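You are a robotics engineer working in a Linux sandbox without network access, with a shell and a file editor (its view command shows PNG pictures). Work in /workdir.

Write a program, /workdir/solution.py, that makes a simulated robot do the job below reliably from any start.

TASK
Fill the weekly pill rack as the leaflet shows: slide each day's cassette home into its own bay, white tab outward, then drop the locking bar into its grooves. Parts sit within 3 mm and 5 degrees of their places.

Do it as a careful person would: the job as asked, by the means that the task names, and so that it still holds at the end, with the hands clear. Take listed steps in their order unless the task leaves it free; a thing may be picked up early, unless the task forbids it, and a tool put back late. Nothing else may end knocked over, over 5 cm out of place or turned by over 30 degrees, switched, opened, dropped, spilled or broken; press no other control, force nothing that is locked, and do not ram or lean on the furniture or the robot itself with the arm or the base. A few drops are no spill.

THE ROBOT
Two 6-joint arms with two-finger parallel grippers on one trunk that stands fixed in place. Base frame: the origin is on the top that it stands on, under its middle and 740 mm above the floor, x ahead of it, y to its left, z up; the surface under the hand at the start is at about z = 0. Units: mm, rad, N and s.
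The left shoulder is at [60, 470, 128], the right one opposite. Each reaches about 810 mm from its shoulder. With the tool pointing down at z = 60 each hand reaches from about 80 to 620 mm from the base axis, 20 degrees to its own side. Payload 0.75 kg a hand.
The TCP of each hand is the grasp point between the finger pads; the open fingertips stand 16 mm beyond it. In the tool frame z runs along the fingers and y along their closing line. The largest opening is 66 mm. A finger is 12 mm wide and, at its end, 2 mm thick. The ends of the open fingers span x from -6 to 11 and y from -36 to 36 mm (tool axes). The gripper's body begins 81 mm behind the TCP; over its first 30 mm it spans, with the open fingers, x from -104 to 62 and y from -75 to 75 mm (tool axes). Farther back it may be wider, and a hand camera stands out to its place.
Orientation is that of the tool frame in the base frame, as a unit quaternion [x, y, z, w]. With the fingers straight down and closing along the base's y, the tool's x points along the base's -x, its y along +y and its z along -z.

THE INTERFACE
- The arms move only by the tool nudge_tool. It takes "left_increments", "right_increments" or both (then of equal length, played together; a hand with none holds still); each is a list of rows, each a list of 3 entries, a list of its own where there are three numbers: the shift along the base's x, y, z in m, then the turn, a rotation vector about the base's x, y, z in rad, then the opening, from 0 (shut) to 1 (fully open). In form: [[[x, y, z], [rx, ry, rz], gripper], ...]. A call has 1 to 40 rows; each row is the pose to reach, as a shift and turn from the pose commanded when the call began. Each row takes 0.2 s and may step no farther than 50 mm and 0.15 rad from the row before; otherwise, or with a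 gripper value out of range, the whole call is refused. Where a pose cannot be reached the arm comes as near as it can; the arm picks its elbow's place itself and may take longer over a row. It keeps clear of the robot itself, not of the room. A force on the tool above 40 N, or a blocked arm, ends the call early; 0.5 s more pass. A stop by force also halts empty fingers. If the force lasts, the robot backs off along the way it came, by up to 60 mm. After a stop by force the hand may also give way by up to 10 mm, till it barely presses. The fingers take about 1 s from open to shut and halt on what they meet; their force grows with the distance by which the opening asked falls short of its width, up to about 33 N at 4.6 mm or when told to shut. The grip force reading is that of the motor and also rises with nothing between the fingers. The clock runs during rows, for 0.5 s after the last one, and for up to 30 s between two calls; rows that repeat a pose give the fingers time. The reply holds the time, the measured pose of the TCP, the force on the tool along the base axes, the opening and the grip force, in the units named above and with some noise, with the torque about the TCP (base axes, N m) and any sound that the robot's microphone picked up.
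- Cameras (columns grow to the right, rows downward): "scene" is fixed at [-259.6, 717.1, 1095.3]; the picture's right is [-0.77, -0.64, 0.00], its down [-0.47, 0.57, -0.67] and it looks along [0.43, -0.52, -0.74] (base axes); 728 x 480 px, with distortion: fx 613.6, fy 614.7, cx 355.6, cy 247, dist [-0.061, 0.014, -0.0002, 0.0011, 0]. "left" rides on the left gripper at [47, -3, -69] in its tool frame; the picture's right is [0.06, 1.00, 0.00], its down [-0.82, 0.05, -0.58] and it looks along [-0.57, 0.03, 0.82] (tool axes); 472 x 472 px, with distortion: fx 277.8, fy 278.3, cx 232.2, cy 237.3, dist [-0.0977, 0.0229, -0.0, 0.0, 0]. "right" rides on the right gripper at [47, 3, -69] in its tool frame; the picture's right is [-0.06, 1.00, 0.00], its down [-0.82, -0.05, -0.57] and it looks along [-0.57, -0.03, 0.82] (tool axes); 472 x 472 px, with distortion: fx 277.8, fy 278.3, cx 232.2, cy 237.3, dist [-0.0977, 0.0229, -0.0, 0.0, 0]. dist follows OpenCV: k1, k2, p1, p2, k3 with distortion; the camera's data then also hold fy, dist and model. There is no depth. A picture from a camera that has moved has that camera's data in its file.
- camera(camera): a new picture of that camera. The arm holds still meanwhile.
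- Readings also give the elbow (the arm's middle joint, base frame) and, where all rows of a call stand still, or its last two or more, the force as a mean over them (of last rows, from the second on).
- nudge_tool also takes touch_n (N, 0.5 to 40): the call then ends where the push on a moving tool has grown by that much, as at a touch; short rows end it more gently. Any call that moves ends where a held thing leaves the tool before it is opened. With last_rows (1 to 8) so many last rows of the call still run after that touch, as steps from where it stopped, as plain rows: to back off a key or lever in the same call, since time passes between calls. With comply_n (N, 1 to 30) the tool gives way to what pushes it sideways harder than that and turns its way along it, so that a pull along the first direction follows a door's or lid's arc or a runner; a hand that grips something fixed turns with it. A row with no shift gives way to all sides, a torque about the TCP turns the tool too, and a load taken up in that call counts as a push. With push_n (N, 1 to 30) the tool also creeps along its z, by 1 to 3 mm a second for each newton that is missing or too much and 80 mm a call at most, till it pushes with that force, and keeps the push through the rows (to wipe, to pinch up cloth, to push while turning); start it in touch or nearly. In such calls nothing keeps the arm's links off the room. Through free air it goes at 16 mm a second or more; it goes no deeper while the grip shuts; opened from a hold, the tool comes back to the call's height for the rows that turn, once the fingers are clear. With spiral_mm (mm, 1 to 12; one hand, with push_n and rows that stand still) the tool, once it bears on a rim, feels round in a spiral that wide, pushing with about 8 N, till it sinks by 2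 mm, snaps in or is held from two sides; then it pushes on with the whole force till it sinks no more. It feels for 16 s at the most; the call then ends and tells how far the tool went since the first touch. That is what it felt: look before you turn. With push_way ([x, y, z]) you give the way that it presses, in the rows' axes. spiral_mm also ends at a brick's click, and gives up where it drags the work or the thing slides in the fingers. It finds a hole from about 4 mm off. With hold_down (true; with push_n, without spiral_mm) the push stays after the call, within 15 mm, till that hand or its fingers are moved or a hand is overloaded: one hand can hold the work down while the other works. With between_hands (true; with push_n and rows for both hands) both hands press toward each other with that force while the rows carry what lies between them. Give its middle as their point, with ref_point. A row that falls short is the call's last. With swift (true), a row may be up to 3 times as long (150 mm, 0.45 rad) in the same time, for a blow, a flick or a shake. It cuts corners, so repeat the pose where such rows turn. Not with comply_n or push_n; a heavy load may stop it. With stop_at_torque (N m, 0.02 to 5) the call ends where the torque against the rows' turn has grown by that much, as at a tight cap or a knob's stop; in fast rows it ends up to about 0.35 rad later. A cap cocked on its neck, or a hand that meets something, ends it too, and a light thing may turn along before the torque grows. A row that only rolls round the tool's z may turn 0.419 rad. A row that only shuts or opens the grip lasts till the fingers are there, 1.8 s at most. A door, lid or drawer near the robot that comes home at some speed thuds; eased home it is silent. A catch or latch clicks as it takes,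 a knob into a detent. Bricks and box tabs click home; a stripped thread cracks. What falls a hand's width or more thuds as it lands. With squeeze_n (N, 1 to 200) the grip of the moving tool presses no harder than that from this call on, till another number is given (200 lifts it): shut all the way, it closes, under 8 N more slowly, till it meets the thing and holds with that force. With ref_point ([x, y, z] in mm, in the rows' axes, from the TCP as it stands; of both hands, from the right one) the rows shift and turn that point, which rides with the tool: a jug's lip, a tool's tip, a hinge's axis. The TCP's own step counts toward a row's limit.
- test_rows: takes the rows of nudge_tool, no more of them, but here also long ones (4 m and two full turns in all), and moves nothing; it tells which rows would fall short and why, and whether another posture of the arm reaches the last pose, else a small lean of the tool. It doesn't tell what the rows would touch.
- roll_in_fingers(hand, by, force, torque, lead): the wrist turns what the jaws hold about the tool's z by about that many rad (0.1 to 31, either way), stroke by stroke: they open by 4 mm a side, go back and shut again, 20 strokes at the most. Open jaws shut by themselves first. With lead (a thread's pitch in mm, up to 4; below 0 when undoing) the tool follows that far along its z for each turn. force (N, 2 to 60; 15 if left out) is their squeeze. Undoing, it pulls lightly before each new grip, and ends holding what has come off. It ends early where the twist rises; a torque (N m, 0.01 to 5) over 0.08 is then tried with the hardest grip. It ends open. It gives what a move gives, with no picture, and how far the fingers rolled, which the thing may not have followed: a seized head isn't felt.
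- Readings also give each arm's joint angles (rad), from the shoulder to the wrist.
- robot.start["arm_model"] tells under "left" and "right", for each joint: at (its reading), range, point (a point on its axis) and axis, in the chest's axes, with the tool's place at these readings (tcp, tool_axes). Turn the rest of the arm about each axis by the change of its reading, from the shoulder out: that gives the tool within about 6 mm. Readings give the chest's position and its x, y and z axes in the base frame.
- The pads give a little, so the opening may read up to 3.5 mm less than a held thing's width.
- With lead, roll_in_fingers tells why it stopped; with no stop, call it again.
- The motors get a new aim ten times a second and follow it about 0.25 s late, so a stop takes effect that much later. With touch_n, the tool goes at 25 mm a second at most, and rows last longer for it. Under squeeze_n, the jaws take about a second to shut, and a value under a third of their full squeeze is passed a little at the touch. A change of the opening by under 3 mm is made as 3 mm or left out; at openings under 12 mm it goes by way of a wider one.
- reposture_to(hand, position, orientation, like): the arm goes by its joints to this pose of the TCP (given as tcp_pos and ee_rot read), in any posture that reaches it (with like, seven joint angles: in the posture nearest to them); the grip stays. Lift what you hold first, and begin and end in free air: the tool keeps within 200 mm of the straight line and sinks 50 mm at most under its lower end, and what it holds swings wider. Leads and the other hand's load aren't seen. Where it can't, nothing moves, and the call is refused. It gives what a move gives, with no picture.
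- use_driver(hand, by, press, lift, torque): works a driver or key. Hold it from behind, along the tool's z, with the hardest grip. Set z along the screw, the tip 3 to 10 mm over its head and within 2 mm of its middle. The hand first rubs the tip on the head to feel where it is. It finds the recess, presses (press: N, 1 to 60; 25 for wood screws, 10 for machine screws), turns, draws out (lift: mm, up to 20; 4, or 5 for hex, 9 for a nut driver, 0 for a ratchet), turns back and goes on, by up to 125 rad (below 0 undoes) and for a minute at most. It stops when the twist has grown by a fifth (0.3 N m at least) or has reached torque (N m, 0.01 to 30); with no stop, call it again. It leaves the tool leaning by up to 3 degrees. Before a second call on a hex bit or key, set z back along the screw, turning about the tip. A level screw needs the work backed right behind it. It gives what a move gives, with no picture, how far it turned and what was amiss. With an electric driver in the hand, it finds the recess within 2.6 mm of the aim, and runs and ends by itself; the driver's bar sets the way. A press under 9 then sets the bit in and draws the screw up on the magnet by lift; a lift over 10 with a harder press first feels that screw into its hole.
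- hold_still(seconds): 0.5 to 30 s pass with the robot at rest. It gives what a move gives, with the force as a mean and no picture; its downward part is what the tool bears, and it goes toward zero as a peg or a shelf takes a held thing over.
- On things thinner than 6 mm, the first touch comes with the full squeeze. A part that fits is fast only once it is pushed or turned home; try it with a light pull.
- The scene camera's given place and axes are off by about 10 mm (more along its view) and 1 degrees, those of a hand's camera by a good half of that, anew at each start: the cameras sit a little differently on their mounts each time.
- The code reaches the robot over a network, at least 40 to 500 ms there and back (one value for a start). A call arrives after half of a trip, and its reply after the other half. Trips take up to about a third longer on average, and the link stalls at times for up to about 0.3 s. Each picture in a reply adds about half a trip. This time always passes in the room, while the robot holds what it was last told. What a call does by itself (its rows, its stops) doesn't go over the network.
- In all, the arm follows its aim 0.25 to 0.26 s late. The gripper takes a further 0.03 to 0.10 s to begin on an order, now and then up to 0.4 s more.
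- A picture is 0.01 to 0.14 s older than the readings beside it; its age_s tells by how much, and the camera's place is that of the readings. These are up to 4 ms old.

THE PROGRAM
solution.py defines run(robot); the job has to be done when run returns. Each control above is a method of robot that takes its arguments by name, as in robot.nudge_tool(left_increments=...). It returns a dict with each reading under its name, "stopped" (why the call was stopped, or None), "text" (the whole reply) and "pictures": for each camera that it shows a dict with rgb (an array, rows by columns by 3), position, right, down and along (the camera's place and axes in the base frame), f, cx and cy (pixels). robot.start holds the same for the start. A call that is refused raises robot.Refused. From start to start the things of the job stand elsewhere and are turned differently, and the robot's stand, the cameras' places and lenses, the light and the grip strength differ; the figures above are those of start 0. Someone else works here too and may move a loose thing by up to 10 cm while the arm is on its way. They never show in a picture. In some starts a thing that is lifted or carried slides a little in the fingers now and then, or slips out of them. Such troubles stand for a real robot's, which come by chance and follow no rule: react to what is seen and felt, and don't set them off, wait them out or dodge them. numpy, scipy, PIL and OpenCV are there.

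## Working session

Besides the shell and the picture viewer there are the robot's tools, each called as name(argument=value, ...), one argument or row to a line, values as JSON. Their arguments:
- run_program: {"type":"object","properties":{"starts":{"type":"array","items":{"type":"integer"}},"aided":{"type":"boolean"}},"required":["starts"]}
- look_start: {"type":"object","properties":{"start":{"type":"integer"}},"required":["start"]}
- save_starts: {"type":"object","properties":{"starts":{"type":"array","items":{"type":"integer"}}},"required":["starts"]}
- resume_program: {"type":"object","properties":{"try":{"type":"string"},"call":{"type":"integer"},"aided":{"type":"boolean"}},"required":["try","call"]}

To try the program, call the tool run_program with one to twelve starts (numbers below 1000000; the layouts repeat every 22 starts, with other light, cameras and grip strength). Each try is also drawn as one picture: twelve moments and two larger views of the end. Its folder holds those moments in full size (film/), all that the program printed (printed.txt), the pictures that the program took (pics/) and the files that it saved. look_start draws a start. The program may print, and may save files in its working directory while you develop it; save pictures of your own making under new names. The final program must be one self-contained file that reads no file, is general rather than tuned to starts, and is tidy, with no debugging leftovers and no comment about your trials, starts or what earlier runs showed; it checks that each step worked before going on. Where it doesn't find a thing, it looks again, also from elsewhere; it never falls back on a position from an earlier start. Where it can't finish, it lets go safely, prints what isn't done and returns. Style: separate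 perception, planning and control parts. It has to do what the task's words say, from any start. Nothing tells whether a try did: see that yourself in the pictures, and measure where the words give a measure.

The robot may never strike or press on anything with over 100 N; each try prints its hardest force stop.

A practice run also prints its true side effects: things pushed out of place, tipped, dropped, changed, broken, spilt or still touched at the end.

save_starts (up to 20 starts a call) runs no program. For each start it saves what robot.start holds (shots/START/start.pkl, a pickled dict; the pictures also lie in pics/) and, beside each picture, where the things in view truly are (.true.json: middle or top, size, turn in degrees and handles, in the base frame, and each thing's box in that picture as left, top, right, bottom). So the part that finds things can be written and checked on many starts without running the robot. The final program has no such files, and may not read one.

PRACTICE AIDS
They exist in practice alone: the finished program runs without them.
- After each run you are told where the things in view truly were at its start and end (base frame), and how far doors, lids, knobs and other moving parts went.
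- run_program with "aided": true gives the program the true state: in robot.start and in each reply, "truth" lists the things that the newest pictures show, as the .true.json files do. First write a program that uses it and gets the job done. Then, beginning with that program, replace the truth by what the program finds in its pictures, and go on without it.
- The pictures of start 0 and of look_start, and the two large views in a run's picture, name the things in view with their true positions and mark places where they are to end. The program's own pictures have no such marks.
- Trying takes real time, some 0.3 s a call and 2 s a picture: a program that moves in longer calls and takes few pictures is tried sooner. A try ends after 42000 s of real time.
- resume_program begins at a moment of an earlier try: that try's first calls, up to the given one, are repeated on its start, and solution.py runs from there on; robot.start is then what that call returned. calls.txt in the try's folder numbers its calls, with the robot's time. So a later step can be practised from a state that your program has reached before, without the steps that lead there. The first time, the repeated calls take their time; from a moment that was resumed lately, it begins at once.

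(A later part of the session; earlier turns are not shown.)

View /workdir/v/a.png

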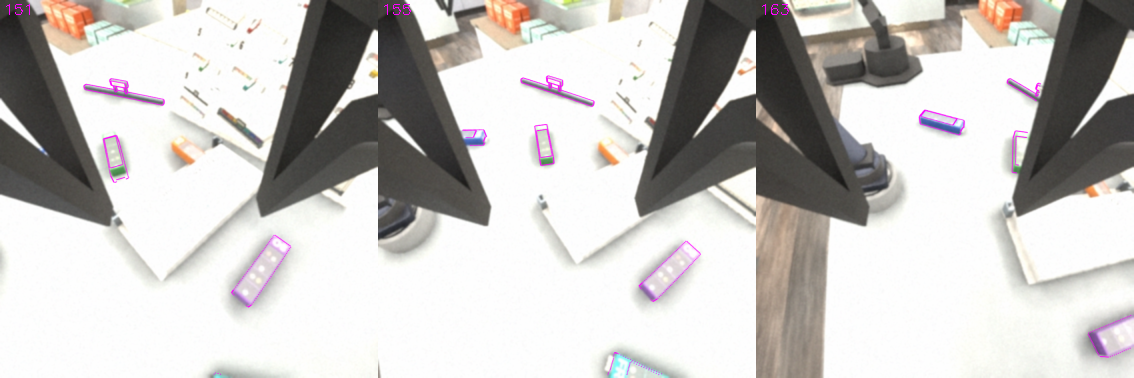

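```bash
cd /workdir && wc -l src/* && ls && cat dev/build.py
```

```text
   150 src/00_head.py
   114 src/10_robot.py
   251 src/20_models.in
   293 src/30_fit.py
   161 src/40_find.py
   119 src/50_map.py
   199 src/55_watch.py
   480 src/60_plan.py
   146 src/70_control.py
   523 src/80_task.py
  2436 total
dbg.txt
dev
pics
runs
shots
solution.py
src
start0
v
import glob,sys
def source(upto='99',extra=()):
    s=''
    for f in sorted(glob.glob('/workdir/src/[0-9]*')):
        if f.split('/')[-1][:2]<=upto: s+=open(f).read()
    s=s.replace('@PRINT@',open('/workdir/dev/print.txt').read())
    s=s.replace('@LEAFLET@',open('/workdir/dev/leaflet.txt').read())
    for e in extra: s+='\n'+open(e).read()
    return s.rstrip('\n')+'\n'
if __name__=='__main__':
    upto=sys.argv[1] if len(sys.argv)>1 else '99'
    open('/workdir/solution.py','w').write(source(upto,sys.argv[2:]))
    open('/workdir/dev/sol.py','w').write(source(upto))
```

```bash
cd /workdir && cat src/00_head.py src/10_robot.py
```

```text
"""Fill the weekly pill rack: seven cassettes into their bays, then the locking bar.

Parts, in this order: geometry, robot model, object models, perception, map,
planning, control, task.  Units are mm and rad.  Poses are 4 x 4 matrices; small
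motions are 6-vectors (shift, rotation vector).
"""
import base64
import collections
import copy
import functools
import itertools
import zlib
from dataclasses import dataclass

import cv2
import numpy as np
from scipy.spatial.transform import Rotation

HANDS = ("right", "left")
DAYS = ("Monday", "Tuesday", "Wednesday", "Thursday", "Friday", "Saturday", "Sunday")
RACK, BAR, LEAFLET = "rack", "locking bar", "leaflet"
PARTS = (*DAYS, BAR)


class Trouble(Exception):
    """A step did not work out."""


# ======================================================================================
# Geometry
# ======================================================================================

X, Y, Z = np.eye(3)


def pose(rotation=np.eye(3), position=(0, 0, 0)):
    matrix = np.eye(4)
    matrix[:3, :3], matrix[:3, 3] = rotation, position
    return matrix


def shift(x=0.0, y=0.0, z=0.0):
    return pose(position=(x, y, z))


def turn(axis, angle):
    """Pose turned about coordinate axis 0, 1 or 2."""
    matrix = np.eye(4)
    i, j = (axis + 1) % 3, (axis + 2) % 3
    matrix[i, i] = matrix[j, j] = np.cos(angle)
    matrix[j, i], matrix[i, j] = np.sin(angle), -np.sin(angle)
    return matrix


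def flat_pose(x, y, yaw):
    return shift(x, y) @ turn(2, yaw)


def yaw_of(matrix):
    """Yaw of a thing, also of one that lies on its side."""
    return np.arctan2(matrix[1, 0] - matrix[0, 1], matrix[0, 0] + matrix[1, 1])


def footprint(matrix):
    return flat_pose(*matrix[:2, 3], yaw_of(matrix))


def inverse(matrix):
    return pose(matrix[:3, :3].T, -matrix[:3, :3].T @ matrix[:3, 3])


def apply(matrix, points):
    return np.asarray(points) @ matrix[:3, :3].T + matrix[:3, 3]


def from_motion(motion):
    return pose(Rotation.from_rotvec(motion[3:]).as_matrix(), motion[:3])


def to_motion(matrix):
    return np.r_[matrix[:3, 3], Rotation.from_matrix(matrix[:3, :3]).as_rotvec()]


def adjoint(matrix):
    """Carries small motions from a pose's own frame into its parent's."""
    rotation = matrix[:3, :3]
    lever = np.cross(matrix[:3, 3], rotation.T).T
    return np.block([[rotation, lever], [np.zeros((3, 3)), rotation]])


def separation(first, second):
    """How far two poses are apart: distance and angle."""
    return np.linalg.norm(to_motion(inverse(first) @ second).reshape(2, 3), axis=1)


def remoteness(first, second):
    """One figure in mm for how far two poses are apart."""
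    return separation(first, second) @ (1, 100)


def blend(start, end, part):
    swing = Rotation.from_matrix(end[:3, :3] @ start[:3, :3].T).as_rotvec()
    return pose(Rotation.from_rotvec(part * swing).as_matrix() @ start[:3, :3],
                start[:3, 3] + part * (end[:3, 3] - start[:3, 3]))


def spread(mm, rad):
    """Covariance of a pose that is uncertain alike in all directions."""
    return np.diag([mm] * 3 + [rad] * 3) ** 2


def carried(covariance, matrix):
    """A covariance in a pose's own frame, expressed in its parent's."""
    return adjoint(matrix) @ covariance @ adjoint(matrix).T


def box(xs, ys, zs):
    """Lower and upper corner of a box."""
    return np.sort(np.array([xs, ys, zs], float).T, axis=0)


def grown(boxes, margin):
    return np.asarray(boxes) + margin * np.array([[-1.0], [1.0]])


def box_distance(points, corners):
    """Signed distance of points from a box."""
    gap = np.maximum(corners[..., 0, :] - points, points - corners[..., 1, :])
    return np.linalg.norm(np.maximum(gap, 0), axis=-1) + np.minimum(gap.max(-1), 0)


def box_points(corners, step):
    """A grid of points on the faces of a box."""
    axes = [np.linspace(a, b, int(np.ceil((b - a) / step)) + 1) for a, b in corners.T]
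    points = np.stack(np.meshgrid(*axes), -1).reshape(-1, 3)
    return points[box_distance(points, corners) > -1e-6]


def behind_boxes(points, eye, boxes):
    """Which points are hidden from the eye by one of the boxes."""
    way = eye - points
    way[np.abs(way) < 1e-9] = 1e-9
    hidden = np.zeros(len(points), bool)
    for low, high in boxes:
        a, b = (low - points) / way, (high - points) / way
        enter, leave = np.minimum(a, b).max(1), np.maximum(a, b).min(1)
        hidden |= (leave > np.maximum(enter, 0)) & (enter < 1)
    return hidden


# ======================================================================================
# Robot model
# ======================================================================================

FULL_OPENING = 66.0
FINGERTIP = np.array([4.0, 0.0, 16.0])  # middle of the fingers' ends, in the tool frame
PADS = np.array([4.0, 0.0, 8.0])  # the point about which a held thing can swing
# One finger's outline as its camera sees it, with y counted from the finger's pad.
FINGER_OUTLINE = np.array([[-24.6, 6.49, -50.0], [-1.0, -0.11, 14.9], [8.92, 0.27, 15.95],
                           [15.8, 17.14, -20.0]])
FINGER_ROOT = np.array([[27.5, 0.0, -43.0], [27.5, 40.0, -43.0]])
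FINGERS_DOWN = pose(np.diag([-1.0, 1.0, -1.0]))


def tool_pose(position, heading, pitch=0.0):
    """Fingers down, camera looking along the heading; a positive pitch points them ahead."""
    return shift(*position) @ turn(2, heading) @ turn(1, -pitch) @ FINGERS_DOWN


def six_joints(values):
    """The readings list seven joints, of which the third is fixed."""
    return np.delete(np.array(values, float), 2, axis=0)


class Kinematics:
    """An arm as built: waist, shoulder, elbow and a wrist whose three axes meet."""

    def __init__(self, start, hand):
        model = start["arm_model"][hand]
        points, axes, angles = (six_joints(model[key]) for key in ("point", "axis", "at"))
        self.limits = six_joints(model["range"])
        self.shoulder = points[1] + start["chest position"]
        self.sign = np.sign(axes[0, 2])
        upper = points[2] - points[1]
        self.upper = np.linalg.norm(upper)
        self.fore = np.linalg.norm(points[4] - points[2])
        self.hand = np.linalg.norm(model["tcp"] - points[4])
        self.kink = np.arctan2(upper @ np.cross(axes[1], Z), upper[2]) - angles[1]

    def chain(self, q):
        """The tool's pose, and each joint's point and axis."""
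        frame = shift(*self.shoulder) @ turn(2, self.sign * q[0])
        elbow = apply(frame @ turn(1, q[1] + self.kink), self.upper * Z)
        forearm = pose(frame[:3, :3], elbow) @ turn(1, q[1] + q[2] - np.pi / 2)
        wrist = forearm @ shift(self.fore) @ turn(0, self.sign * q[3])
        hand = wrist @ turn(1, q[4]) @ turn(0, self.sign * q[5])
        points = [self.shoulder, self.shoulder, elbow] + [wrist[:3, 3]] * 3
        axes = [self.sign * Z, frame[:3, 1], frame[:3, 1], self.sign * forearm[:3, 0],
                wrist[:3, 1], self.sign * hand[:3, 0]]
        return hand @ shift(self.hand) @ turn(1, np.pi / 2), np.array(points), np.array(axes)

    def forward(self, q):
        return self.chain(q)[0]

    def backward(self, tool):
        """Joint angles, elbow up, for a tool pose, or as near to it as the arm reaches."""
        wrist = tool[:3, 3] - self.hand * tool[:3, 2] - self.shoulder
        length, a, b = np.linalg.norm(wrist), self.upper, self.fore
        reach = np.clip(length, 100, 0.998 * (a + b))
        bearing = np.arctan2(wrist[1], wrist[0])
        lean = np.arccos(wrist[2] / length) - np.arccos((a * a + reach**2 - b * b) / (2 * a * reach))
        bend = np.arccos((reach**2 - a * a - b * b) / (2 * a * b))
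        forearm = turn(2, bearing) @ turn(1, lean + bend - np.pi / 2)
        m = forearm.T @ tool @ turn(1, -np.pi / 2)
        return np.array([self.sign * bearing, lean - self.kink, bend + self.kink,
                         self.sign * np.arctan2(m[1, 0], -m[2, 0]),
                         np.arccos(np.clip(m[0, 0], -1, 1)),
                         self.sign * np.arctan2(m[0, 1], m[0, 2])])


class ArmModel:
    """Where the tool and its camera truly are at given joint readings.

    The 18 errors are the joints' zero offsets, the base's pose and the camera's mount.
    """

    ERROR_SIZES = np.array([0.02, 0.015, 0.015, 0.035, 0.04, 0.035]
                           + [3.0] * 3 + [0.007] * 3 + [4.0] * 3 + [0.009] * 3)

    def __init__(self, start, hand):
        self.built = Kinematics(start, hand)
        tool = self.built.forward(six_joints(start[f"{hand}_joint angles"]))
        self.given_mount = inverse(tool) @ given_camera_pose(start["pictures"][hand])
        self.foot = shift(*self.built.shoulder[:2])
        self.set_errors(np.zeros(18))

    def set_errors(self, errors):
        self.errors = errors
        self.base = self.foot @ from_motion(errors[6:12]) @ inverse(self.foot)
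        self.mount = self.given_mount @ from_motion(errors[12:])

    def tool(self, joints):
        return self.base @ self.built.forward(joints + self.errors[:6])

    def camera(self, joints):
        return self.tool(joints) @ self.mount

    def joints(self, tool):
        return self.built.backward(inverse(self.base) @ tool) - self.errors[:6]

    def camera_sensitivity(self, joints):
        """The camera's pose, and how it moves in its own frame with each error."""
        tool, points, axes = self.built.chain(joints + self.errors[:6])
        into_camera = adjoint(inverse(tool @ self.mount))
        by_joint = into_camera @ np.c_[np.cross(points, axes), axes].T
        return (self.base @ tool @ self.mount,
                np.c_[by_joint, into_camera @ adjoint(self.foot), np.eye(6)])


def given_camera_pose(picture):
    axes = np.c_[picture["right"], picture["down"], picture["along"]]
    return pose(Rotation.from_matrix(axes).as_matrix(), picture["position"])
```

```bash
cd /workdir && cut -c1-200 src/20_models.in && cat src/30_fit.py
```

```text
# ======================================================================================
# Object models
#
# Every thing has its origin on the table under its middle.  In the rack, y runs into
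# the bays and x from Monday to Sunday; in a cassette, y runs from the tab to the nose.
# ======================================================================================

BAY_PITCH, RACK_TOP, FLOOR, CEILING = 32.0, 32.0, 6.0, 29.4
FLOOR_EDGE = 5.0  # the height at which the floor's rounded edge shows
APRON_EDGE, MOUTH, RACK_BACK = -65.8, -42.1, 65.5
RACK_HALF, COVER_HALF = 124.5, 113.2
POST_INSIDE, POST_FRONT, POST_BACK, POST_TOP = 114.0, -64.4, -45.6, 31.3
GROOVE, GROOVE_HALF, GROOVE_END = -55.0, 5.4, 122.0

CASSETTE_HALF, CASSETTE_TOP, RIM = 14.1, 22.0, 1.9
TAB_END, TAIL, LABEL_END, NOSE = -55.0, -47.8, -30.4, 55.0
TAB_HALF, TAB_LOW, TAB_TOP = 9.0, 2.0, 5.5
HOME = 8.0  # a cassette's origin along the bay when it is pushed home
HUES = dict(zip(DAYS, np.radians([2, 26, 48, 123, 180, 224, 273])))

BAR_HALF, ROD_HALF, ROD_TOP = 121.0, 5.1, 11.3
SIGN_HALF, SIGN_THICK, SIGN_LOW, SIGN_TOP = 23.6, 4.1, 28.7, 43.3

LEAFLET_HALF, LEAFLET_TOP, LEAFLET_FRONT, LEAFLET_LEAN = 210.0, 265.0, -98.0, np.radians(30)

# What is printed on the rack's cover and on the leaflet: packed bits, column by column.
COVER_BITS = (
@PRINT@)
LEAFLET_BITS = (
@LEAFLET@)


def bay_x(day):
    return (DAYS.index(day) - 3) * BAY_PITCH


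class Pattern:
    """A flat image on a thing, centred on the origin of `frame`, with rows along its y."""

    def __init__(self, frame, width, height, step):
        self.frame, self.step = frame, step
        self.half = np.array([width, height]) / 2
        self.x, self.y = np.meshgrid(*(np.arange(step / 2 - h, h, step) for h in self.half))
        self.image = np.zeros(self.x.shape, np.float32)

    def unpack(self, text):
        bits = np.unpackbits(np.frombuffer(zlib.decompress(base64.b64decode(text)), np.uint8))
        self.image[:] = bits[:self.image.size].reshape(self.image.T.shape).T

    def coarse(self, step):
        size = tuple(np.round(2 * self.half / step).astype(int))
        return cv2.GaussianBlur(cv2.resize(self.image, size, interpolation=cv2.INTER_AREA),
                                (0, 0), 1.0)


def rolled(name, roll, tilt=0.0):
    """A part rolled about its length and tilted, both about the middle of its body."""
    length, across, middle = (0, 1, Z * ROD_TOP / 2) if name == BAR else (
        1, 0, (Y * (TAIL + NOSE) + Z * CASSETTE_TOP) / 2)
    return shift(*middle) @ turn(across, tilt) @ turn(length, roll) @ shift(*-middle)


def cover_print():
    """How dark the ink is on the rack's cover, from 0 to 1."""
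    ink = Pattern(shift(0, 12, RACK_TOP), 228, 110, 0.25)
    ink.unpack(COVER_BITS)
    ink.image[ink.y > -12] *= 0.75
    lines = (np.abs(ink.x % BAY_PITCH - BAY_PITCH / 2) < 0.25) & (np.abs(ink.x) < 100)
    ink.image[lines & (np.abs(ink.y + 38.1) < 13.5)] = 0.36
    ink.image = cv2.GaussianBlur(ink.image, (0, 0), 0.8)
    return ink


def leaflet_print():
    face = shift(0, LEAFLET_FRONT, 6) @ turn(0, np.pi / 2 - LEAFLET_LEAN) @ shift(0, 148)
    ink = Pattern(face, 2 * LEAFLET_HALF, 296, 2.0)
    ink.unpack(LEAFLET_BITS)
    for x in (-200, -100, 0, 100, 200):
        ink.image[(np.abs(ink.x - x) < 1.5) & (ink.y > -53) & (ink.y < 121)] += 0.2
    for y in (-140, -54, 34, 120):
        ink.image[(np.abs(ink.y - y) < 1.5) & (np.abs(ink.x) < 201)] += 0.2
    return ink


def strip_pattern(frame, width, height, border):
    """A plain rectangle on empty ground."""
    strip = Pattern(frame, width + 2 * border, height + 2 * border, 1.0)
    strip.image[(np.abs(strip.x) < width / 2) & (np.abs(strip.y) < height / 2)] = 1
    return strip


def lid_pattern():
    """The coloured parts of a cassette's top."""
    middle = (TAIL + NOSE) / 2
    lid = strip_pattern(shift(0, middle, CASSETTE_TOP), 2 * CASSETTE_HALF, NOSE - TAIL, 6)
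    along = lid.y + middle
    lid.image[(np.abs(lid.x) < CASSETTE_HALF - RIM) & (along > LABEL_END) & (along < NOSE - RIM)] = 0
    return lid


class Shape:
    """A thing's solid boxes, and sample points on the edges that show in pictures."""

    def __init__(self, pattern=None, printed=False):
        self.pattern, self.printed = pattern, printed
        self.boxes = np.zeros((0, 2, 3))
        self.points, self.along, self.rising = np.zeros((3, 0, 3))
        self.faces = np.zeros((0, 2, 3))

    def add_box(self, corners):
        self.boxes = np.r_[self.boxes, [corners]]

    def bounds(self):
        return np.array([self.boxes[:, 0].min(0), self.boxes[:, 1].max(0)])

    def skin(self):
        return np.concatenate([box_points(corners, 12) for corners in self.boxes])

    def marks(self):
        """Points on what the thing is told by: its edges and its print."""
        if not self.printed:
            return self.points
        ink = self.pattern
        spots = np.dstack([ink.x, ink.y, 0 * ink.x])[ink.image > 0.5]
        return np.r_[self.points, apply(ink.frame, spots[::len(spots) // 400])]

    def add_edge(self, start, end, rising, faces=np.zeros((2, 3)), step=3.0):
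        """`rising` points to the side with the higher picture value (zero if unknown).

        An edge with two face normals counts only while it lies on the silhouette.
        """
        start, end = np.array(start, float), np.array(end, float)
        length = np.linalg.norm(end - start)
        count = max(2, int(length / (step if length > 40 else step / 2)))
        inset = min(1.5 / length, 0.25)
        parts = np.linspace(inset, 1 - inset, count)[:, None]
        self.points = np.r_[self.points, start + parts * (end - start)]
        self.along = np.r_[self.along, [(end - start) / length] * count]
        self.rising = np.r_[self.rising, [rising] * count]
        self.faces = np.r_[self.faces, [faces] * count]

    def add_silhouette(self, corners, outward):
        """A box with its outline; `outward` is +1 if it is darker than what is around it."""
        self.add_box(corners)
        for axis, sides in itertools.product(range(3), itertools.product((0, 1), repeat=2)):
            ends, faces = corners.copy(), np.zeros((2, 3))
            for k, (other, side) in enumerate(zip(((axis + 1) % 3, (axis + 2) % 3), sides)):
                ends[:, other], faces[k, other] = corners[side, other], 2 * side - 1
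            self.add_edge(*ends, outward * faces.sum(0), faces)

    def add_frame(self, corners, outward):
        """A flat rectangle on a face, given as a box without thickness."""
        flat = [k for k in range(3) if corners[1, k] > corners[0, k]]
        for axis, side in itertools.product(flat, (0, 1)):
            ends = corners.copy()
            ends[:, axis] = corners[side, axis]
            self.add_edge(*ends, outward * (2 * side - 1) * np.eye(3)[axis])


def rack_shape():
    shape = Shape(cover_print(), printed=True)
    w, c = RACK_HALF, COVER_HALF
    shape.add_box(box((-w, w), (APRON_EDGE, RACK_BACK), (0, FLOOR_EDGE)))
    shape.add_box(box((-c, c), (MOUTH, RACK_BACK), (CEILING, RACK_TOP)))
    shape.add_box(box((-c, c), (RACK_BACK - 2, RACK_BACK), (FLOOR, RACK_TOP)))
    shape.add_edge((-c, RACK_BACK, RACK_TOP), (c, RACK_BACK, RACK_TOP), -Y)
    shape.add_edge((-c, MOUTH, CEILING), (c, MOUTH, CEILING), Z)
    shape.add_edge((-w, APRON_EDGE, FLOOR_EDGE), (w, APRON_EDGE, FLOOR_EDGE), Y + Z)
    for x in (np.arange(8) - 3.5) * BAY_PITCH:
        shape.add_box(box((x - 0.9, x + 0.9), (MOUTH, RACK_BACK), (FLOOR, CEILING)))
        for s in (-1, 1):
            if abs(x + s) < c - 1:
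                face = x + 0.9 * s
                shape.add_edge((face, MOUTH, FLOOR + 5), (face, MOUTH, CEILING - 1), -s * X)
    for s in (-1, 1):
        shape.add_edge((s * c, MOUTH, RACK_TOP), (s * c, RACK_BACK, RACK_TOP), -s * X)
        shape.add_edge((s * w, POST_BACK, FLOOR_EDGE), (s * w, RACK_BACK, FLOOR_EDGE), -s * X)
        add_post(shape, s)
    return shape


def add_post(shape, s):
    """The grey post on side s with its groove for the bar."""
    inner, outer, end = s * POST_INSIDE, s * RACK_HALF, s * GROOVE_END
    front, back = GROOVE - GROOVE_HALF, GROOVE + GROOVE_HALF
    height = (FLOOR, POST_TOP)
    shape.add_box(box((inner, outer), (POST_FRONT, front), height))
    shape.add_box(box((inner, outer), (back, POST_BACK), height))
    shape.add_box(box((end, outer), (POST_FRONT, POST_BACK), height))
    for x, y, rising in ((inner, POST_FRONT, -s * X), (outer, POST_FRONT, s * X),
                         (inner, POST_BACK, -s * X)):
        shape.add_edge((x, y, FLOOR), (x, y, POST_TOP), rising)
    shape.add_edge((inner, POST_FRONT, FLOOR_EDGE), (outer, POST_FRONT, FLOOR_EDGE), -Y)
    shape.add_edge((inner, POST_BACK, POST_TOP), (outer, POST_BACK, POST_TOP), Y)
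    shape.add_edge((outer, POST_FRONT, POST_TOP), (outer, POST_BACK, POST_TOP), s * X)


def cassette_shape():
    """Its edges are those of the coloured body, seen in the day's colour."""
    h = CASSETTE_HALF
    shape = Shape(strip_pattern(shift(0, (TAIL + NOSE) / 2, CASSETTE_TOP / 2), 34, 106, 10))
    shape.add_silhouette(box((-h, h), (TAIL, NOSE), (0, CASSETTE_TOP)), -1)
    shape.add_frame(box((RIM - h, h - RIM), (LABEL_END, NOSE - RIM), [CASSETTE_TOP] * 2), 1)
    shape.add_box(box((-TAB_HALF, TAB_HALF), (TAB_END, TAIL), (TAB_LOW, TAB_TOP)))
    shape.add_edge((-TAB_HALF, TAIL, TAB_TOP), (TAB_HALF, TAIL, TAB_TOP), Z)
    return shape


def bar_shape():
    """A rod that bears a sign on two legs; the sign has a white label on both faces."""
    shape = Shape(strip_pattern(shift(0, 0, ROD_TOP / 2), 2 * BAR_HALF, 13, 14))
    shape.add_silhouette(box((-BAR_HALF, BAR_HALF), (-ROD_HALF, ROD_HALF), (0.6, ROD_TOP)), 1)
    shape.add_silhouette(box((-SIGN_HALF, SIGN_HALF), (-SIGN_THICK, SIGN_THICK),
                             (SIGN_LOW, SIGN_TOP)), 1)
    for s in (-1, 1):
        shape.add_silhouette(box((s * 14.7, s * 17.6), (-3.5, 3.5), (ROD_TOP, SIGN_LOW)), 1)
        shape.add_frame(box((-21.2, 21.2), [s * SIGN_THICK] * 2, (29.2, 41.7)), -1)
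    return shape


def leaflet_shape():
    """The sheet on its stand, as a flight of steps."""
    shape = Shape(leaflet_print(), printed=True)
    for low in np.arange(0, LEAFLET_TOP, 19):
        front = LEAFLET_FRONT + low * np.tan(LEAFLET_LEAN)
        shape.add_box(box((-LEAFLET_HALF, LEAFLET_HALF), (front, -LEAFLET_FRONT), (low, low + 19)))
    return shape


def finger_outline(opening, side):
    return (FINGER_OUTLINE + (0, opening / 2, 0)) * (1, side, 1)


def finger_shape(opening):
    shape = Shape()
    for side in (-1, 1):
        root, far, near, flank = finger_outline(opening, side)
        shape.add_edge(root, far, -side * Y, step=2.0)
        shape.add_edge(far, near, -side * Y, step=2.0)
        shape.add_edge(near, flank, X + Z, step=2.0)
    return shape


CASSETTE_LID = lid_pattern()
SHAPES = {RACK: rack_shape(), LEAFLET: leaflet_shape(), BAR: bar_shape(),
          **dict.fromkeys(DAYS, cassette_shape())}


# ======================================================================================
# Perception: fitting a shape to a picture of a hand camera
# ======================================================================================

GLARE = 0.3  # pixels


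def sample(image, pixels):
    if pixels.size == 0:
        return np.zeros(pixels.shape[:-1], image.dtype)
    pixels = pixels.astype(np.float32)
    return cv2.remap(image, pixels[..., 0], pixels[..., 1], cv2.INTER_LINEAR,
                     borderMode=cv2.BORDER_REPLICATE)


def square(size):
    return np.ones((size, size), np.uint8)


class Lens:
    def __init__(self, picture):
        self.size = np.array(picture["rgb"].shape[1::-1])
        self.focal = np.array([picture["f"], picture.get("fy", picture["f"])])
        self.centre = np.array([picture["cx"], picture["cy"]])
        self.k1, self.k2 = picture.get("dist", (0.0, 0.0))[:2]
        self.rays, self.fine_rays = self._ray_grid(1), self._ray_grid(2)
        self.widest = (self.rays[..., :2] ** 2).sum(-1).max()
        self.pinhole = np.c_[self.focal[0] * X, self.focal[1] * Y, np.r_[self.centre + 30, 1]]
        cells = np.dstack([*np.meshgrid(*map(np.arange, self.size + 60)), np.ones(self.size + 60)])
        self.bent = self.project(cells @ np.linalg.inv(self.pinhole).T).astype(np.float32)

    def _stretch(self, radius2):
        return 1 + self.k1 * radius2 + self.k2 * radius2**2

    def _ray_grid(self, fineness):
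        axes = [(np.arange(n * fineness) + 0.5) / fineness - 0.5 for n in self.size]
        seen = (np.stack(np.meshgrid(*axes), -1) - self.centre) / self.focal
        ray = seen
        for _ in range(10):
            ray = seen / self._stretch((ray**2).sum(-1, keepdims=True))
        return np.dstack([ray, np.ones(ray.shape[:2])]).astype(np.float32)

    def project(self, points):
        """Pixels of points in the camera's frame; those behind it land far outside."""
        ray = points[..., :2] / np.maximum(points[..., 2:], 1e-3)
        radius2 = np.minimum((ray**2).sum(-1, keepdims=True), self.widest)
        return np.clip(ray * self._stretch(radius2) * self.focal + self.centre, -1e4, 1e4)

    def straighten(self, image):
        """The image as the pinhole would show it."""
        return cv2.remap(image, self.bent, None, cv2.INTER_LINEAR)

    def inside(self, pixels, border=3):
        return ((pixels > border) & (pixels < self.size - 1 - border)).all(-1)

    def sensitivity(self, points, directions):
        """How far points move along picture directions with a small motion of their thing."""
        pixels = self.project(points)
        by_shift = np.stack([((self.project(points + 0.01 * axis) - pixels) * directions).sum(1)
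                             for axis in (X, Y, Z)], 1) / 0.01
        return np.c_[by_shift, np.cross(points, by_shift)]


class View:
    """A picture of a hand camera, with the joint readings that go with it."""

    def __init__(self, hand, lens, model, picture, opening):
        self.hand, self.lens, self.model, self.opening = hand, lens, model, opening
        self.joints = model.built.backward(given_camera_pose(picture) @ inverse(model.given_mount))
        self.rgb = cv2.GaussianBlur(picture["rgb"].astype(np.float32), (0, 0), 0.7)
        self.grey = self.rgb.mean(2)
        self.blind = self.finger_mask()
        open_rgb = self.rgb[self.blind == 0]
        self.level = np.median(open_rgb.mean(1))
        self.white = np.median(open_rgb / (open_rgb.mean(1, keepdims=True) + 1), axis=0)
        reddish = cv2.GaussianBlur(self.rgb @ np.float32([0.6, 0.3, 0.1]), (0, 0), 0.4)
        paper = cv2.morphologyEx(reddish, cv2.MORPH_CLOSE, square(17))
        self.ink = 1 - reddish / np.maximum(paper, 20)

    def days(self):
        """For each pixel, the number of the day whose colour it has, or -1."""
        hue, saturation, value = cv2.split(cv2.cvtColor(self.rgb / self.white, cv2.COLOR_RGB2HSV))
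        nearest = np.cos(np.radians(hue)[..., None] - list(HUES.values())).argmax(2)
        return np.where((saturation > 0.22) & (saturation * value > 0.1 * self.level), nearest, -1)

    @property
    def camera(self):
        return self.model.camera(self.joints)

    def finger_mask(self):
        """1 where the fingers hide the view."""
        to_camera = inverse(self.model.mount)

        def beyond(a, b, inner):
            normal = np.cross(apply(to_camera, a), apply(to_camera, b))
            normal *= np.sign(normal @ apply(to_camera, inner))
            return self.lens.rays @ normal.astype(np.float32) > 0

        mask = False
        for side in (-1, 1):
            root, far, near, flank = finger_outline(self.opening, side)
            inner = (root + far + near + flank) / 4
            wedge = beyond(far, near, inner) & beyond(near, flank, inner)
            mask |= beyond(root, far, inner) & (wedge | beyond(*FINGER_ROOT, root))
        return cv2.dilate(mask.astype(np.uint8), square(7))

    def colour(self, hue):
        """How strongly each pixel leans toward a hue; zero for white, grey and black."""
        weights = np.cos(hue - np.radians([0, 120, 240])) / self.white
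        return self.rgb @ weights.astype(np.float32)

    def warmth(self):
        """Red less blue, whatever the shade; the grey bar is cooler than the grey table."""
        rgb = cv2.GaussianBlur(self.rgb / self.white, (0, 0), 0.6)
        return np.clip((rgb[..., 0] - rgb[..., 2]) / (rgb.mean(2) + 5), -0.3, 0.3)

    def channel(self, name):
        if name == BAR:
            return 2 * self.level * self.warmth + 0.5 * self.grey
        return self.colour(HUES[name]) if name in DAYS else self.grey

    def unlike(self, points):
        """How far each pixel's colour is from the one seen at some points."""
        pixels = self.lens.project(points)
        colour = np.median(sample(self.rgb, pixels[None, self.lens.inside(pixels)])[0], axis=0)
        return np.linalg.norm(self.rgb - colour, axis=2) / np.float32(np.sqrt(3))

    def shows(self, pixels):
        return self.lens.inside(pixels) & (sample(self.blind, pixels[None])[0] == 0)


@dataclass
class Fit:
    """A thing's pose in the camera's frame, and how well the picture bears it out."""

    pose: np.ndarray
    information: np.ndarray
    seen: float = 0.0  # part of its edges that are in view
    matched: float = 0.0  # part of those that were found
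    likeness: float = 0.0  # of its print, if it has one
    roughness: float = 0.2  # how far the model may be from the real thing

    @property
    def merit(self):
        return self.matched + self.likeness

    def covariance(self):
        floor = carried(spread(self.roughness, self.roughness / 120), self.pose)
        return np.linalg.inv(0.1 * self.information + np.linalg.inv(spread(200, 1.0))) + floor


def covered(points, covers):
    """Which points in the camera's frame lie behind other things, given as (pose, boxes)."""
    hidden = np.zeros(len(points), bool)
    for where, boxes in covers:
        back = inverse(where)
        hidden |= behind_boxes(apply(back, points), back[:3, 3], boxes)
    return hidden


def edges_in_view(view, shape, where, covers=()):
    """Points, pixels, picture normals and expected signs of the visible edge samples."""
    eye = inverse(where)[:3, 3]
    facing = np.einsum("nkc,nc->nk", shape.faces, eye - shape.points)
    chosen = (facing.prod(1) <= 0) & ~behind_boxes(shape.points, eye, grown(shape.boxes, -0.15))
    points = apply(where, shape.points[chosen])
    pixels = view.lens.project(points)
    along, rising = (view.lens.project(points + 0.5 * way[chosen] @ where[:3, :3].T) - pixels
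                     for way in (shape.along, shape.rising))
    length = np.linalg.norm(along, axis=1)
    normals = np.c_[-along[:, 1], along[:, 0]] / (length[:, None] + 1e-9)
    signs = np.sign((rising * normals).sum(1))
    ok = view.shows(pixels) & (length > 0.08) & ~covered(points, covers)
    return points[ok], pixels[ok], normals[ok], signs[ok], ok.sum() / max(len(ok), 1)


def edge_offsets(view, image, pixels, normals, signs, reach):
    """Distance along each normal to the likeliest edge; NaN where there is none."""
    steps = np.arange(-reach - 1, reach + 1.01, 0.5)
    line = pixels[:, None] + steps[:, None] * normals[:, None]
    aside = normals[:, None, ::-1] * (-1.2, 1.2)
    profile = sum(sample(image, line + k * aside) for k in (-1, 0, 1)) / 3
    slope = (profile[:, 2:] - profile[:, :-2]) * signs[:, None] / view.level
    before, here, after = slope[:, :-2], slope[:, 1:-1], slope[:, 2:]
    peak = (here >= before) & (here > after) & (here > 0.015)
    peak &= sample(view.blind, line[:, 2:-2]) == 0
    merit = peak * np.sqrt(np.clip(here, 0, 0.15)) * np.exp(-1.4 * (steps[2:-2] / reach) ** 2)
    best = np.arange(len(pixels)), merit.argmax(1)
    curve = np.minimum(before[best] - 2 * here[best] + after[best], -1e-9)
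    offsets = steps[2:-2][best[1]] + 0.25 * (before[best] - after[best]) / curve
    return np.where(merit[best] > 0, offsets, np.nan)


def meet_plane(rays, plane):
    """Where a camera's rays meet a frame's x-y plane: the spots on it, and the rays' lengths."""
    camera = inverse(plane).astype(np.float32)
    ways = rays @ camera[:3, :3].T
    length = -camera[2, 3] / np.minimum(ways[..., 2], -1e-3)
    return ways[..., :2] * length[..., None] + camera[:2, 3], length


def print_residuals(view, ink, where, blur, covers):
    """Compare a print with the picture: sensitivities, residuals and likeness."""
    lens, plane = view.lens, where @ ink.frame
    spots, length = meet_plane(lens.rays, plane)
    on_print = (np.abs(spots) < ink.half - 1.5).all(2) & (length > 0) & (view.blind == 0)
    on_print = cv2.erode(on_print.astype(np.uint8), square(5))
    left, top, width, height = cv2.boundingRect(on_print)
    if min(width, height) < 10:
        return None
    part = np.s_[top:top + height, left:left + width]
    spots = meet_plane(lens.fine_rays[2 * top:2 * (top + height), 2 * left:2 * (left + width)],
                       plane)[0]
    drawn = cv2.resize(sample(ink.image, (spots + ink.half) / ink.step - 0.5), (width, height),
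                       interpolation=cv2.INTER_AREA)
    drawn = cv2.GaussianBlur(drawn, (0, 0), np.hypot(1.1, blur))
    usable = on_print[part].astype(np.float32)
    seen = view.ink[part] * usable
    if blur:
        seen = cv2.GaussianBlur(seen, (0, 0), blur)
    slope = np.dstack([cv2.Sobel(drawn, -1, 1, 0), cv2.Sobel(drawn, -1, 0, 1)]) / 8
    chosen = (usable > 0) & ((np.linalg.norm(slope, axis=2) > 0.012 / (1 + blur)) | (drawn > 0.1))
    points = (lens.rays[part][chosen] * length[part][chosen, None]).astype(float)
    free = ~covered(points, covers)
    if free.sum() < 100:
        return None
    drawn, seen = (v[chosen][free] - v[chosen][free].mean() for v in (drawn, seen))
    likeness = drawn @ seen / (np.linalg.norm(drawn) * np.linalg.norm(seen) + 1e-9)
    gain = max(likeness, 0.5) * seen.std() / drawn.std() + 1e-6
    return lens.sensitivity(points[free], slope[chosen][free]), seen / gain - drawn, likeness


def robust_step(terms, prior, drift):
    """The motion that best explains some residuals, and the information that they hold.

    A seventh unknown takes up the glare that shifts all edges toward their darker side.
    """
    step = np.zeros(7)
    for _ in range(3):
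        information, pull = np.diag([0] * 6 + [1 / GLARE**2]), np.r_[prior @ drift, 0]
        for slopes, misses, weight, scale in terms:
            weights = weight / (1 + ((misses + slopes @ step) / scale) ** 2)
            information += slopes.T @ (slopes * weights[:, None])
            pull += slopes.T @ (weights * misses)
        step = -np.linalg.solve(information + np.pad(prior, (0, 1)), pull)
    shared = information[6, :6]
    return step[:6], information[:6, :6] - np.outer(shared, shared) / information[6, 6]


def fit_shape(view, shape, image, guess, uncertainty, reach=6, covers=()):
    """Refine a pose in the camera's frame from coarse to fine, starting `reach` pixels off."""
    fit = Fit(guess, np.zeros((6, 6)))
    prior = np.linalg.inv(uncertainty)
    for radius in [r for r in (28, 20, 14, 10, 8, 6, 4, 3) if r <= reach] + [2, 2, 2]:
        points, pixels, normals, signs, fit.seen = edges_in_view(view, shape, fit.pose, covers)
        terms, blur = [], (radius - 2) / 2
        if len(points) >= 8:
            offsets = edge_offsets(view, image, pixels, normals, signs, radius)
            found = ~np.isnan(offsets)
            fit.matched = np.sum(np.abs(offsets[found]) < 1.3) / len(offsets)
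            slopes = np.c_[view.lens.sensitivity(points, normals), signs]
            terms.append((slopes[found], -offsets[found], 1.0, max(0.4, radius / 5)))
        printed = shape.printed and print_residuals(view, shape.pattern, fit.pose, blur, covers)
        fit.likeness = printed[2] if printed else 0.0
        if printed:
            terms.append((np.pad(printed[0], ((0, 0), (0, 1))), printed[1], 12 * (1 + blur) ** 2, 0.15))
        if not terms:
            return Fit(guess, np.zeros((6, 6)))
        step, fit.information = robust_step(terms, prior, to_motion(fit.pose @ inverse(guess)))
        fit.pose = from_motion(step) @ fit.pose
    return fit


def fit_thing(view, name, guess, uncertainty, reach=6, covers=(), plain_ground=True):
    image = view.channel(name)
    if name == BAR and not plain_ground:
        image = view.unlike(apply(guess, np.linspace((-90, 0, 6), (90, 0, 6), 40)))
    fit = fit_shape(view, SHAPES[name], image, guess, uncertainty, reach, covers)
    fit.roughness = {RACK: 0.2 if fit.seen > 0.35 else 0.5, LEAFLET: 3.0}.get(name, 0.7)
    return fit


def fit_fingers(view):
    """The tool's pose in its camera's frame, from the outline of the fingers."""
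    view.blind[:] = 0
    shape, guess = finger_shape(view.opening), inverse(view.model.mount)
    starts = [shift(x, y) @ guess for x, y in itertools.product((-4, 0, 4), repeat=2)]
    fits = [fit_shape(view, shape, view.grey, start, spread(4, 0.009), 20) for start in starts]
    return max(fits, key=lambda fit: fit.matched)
```

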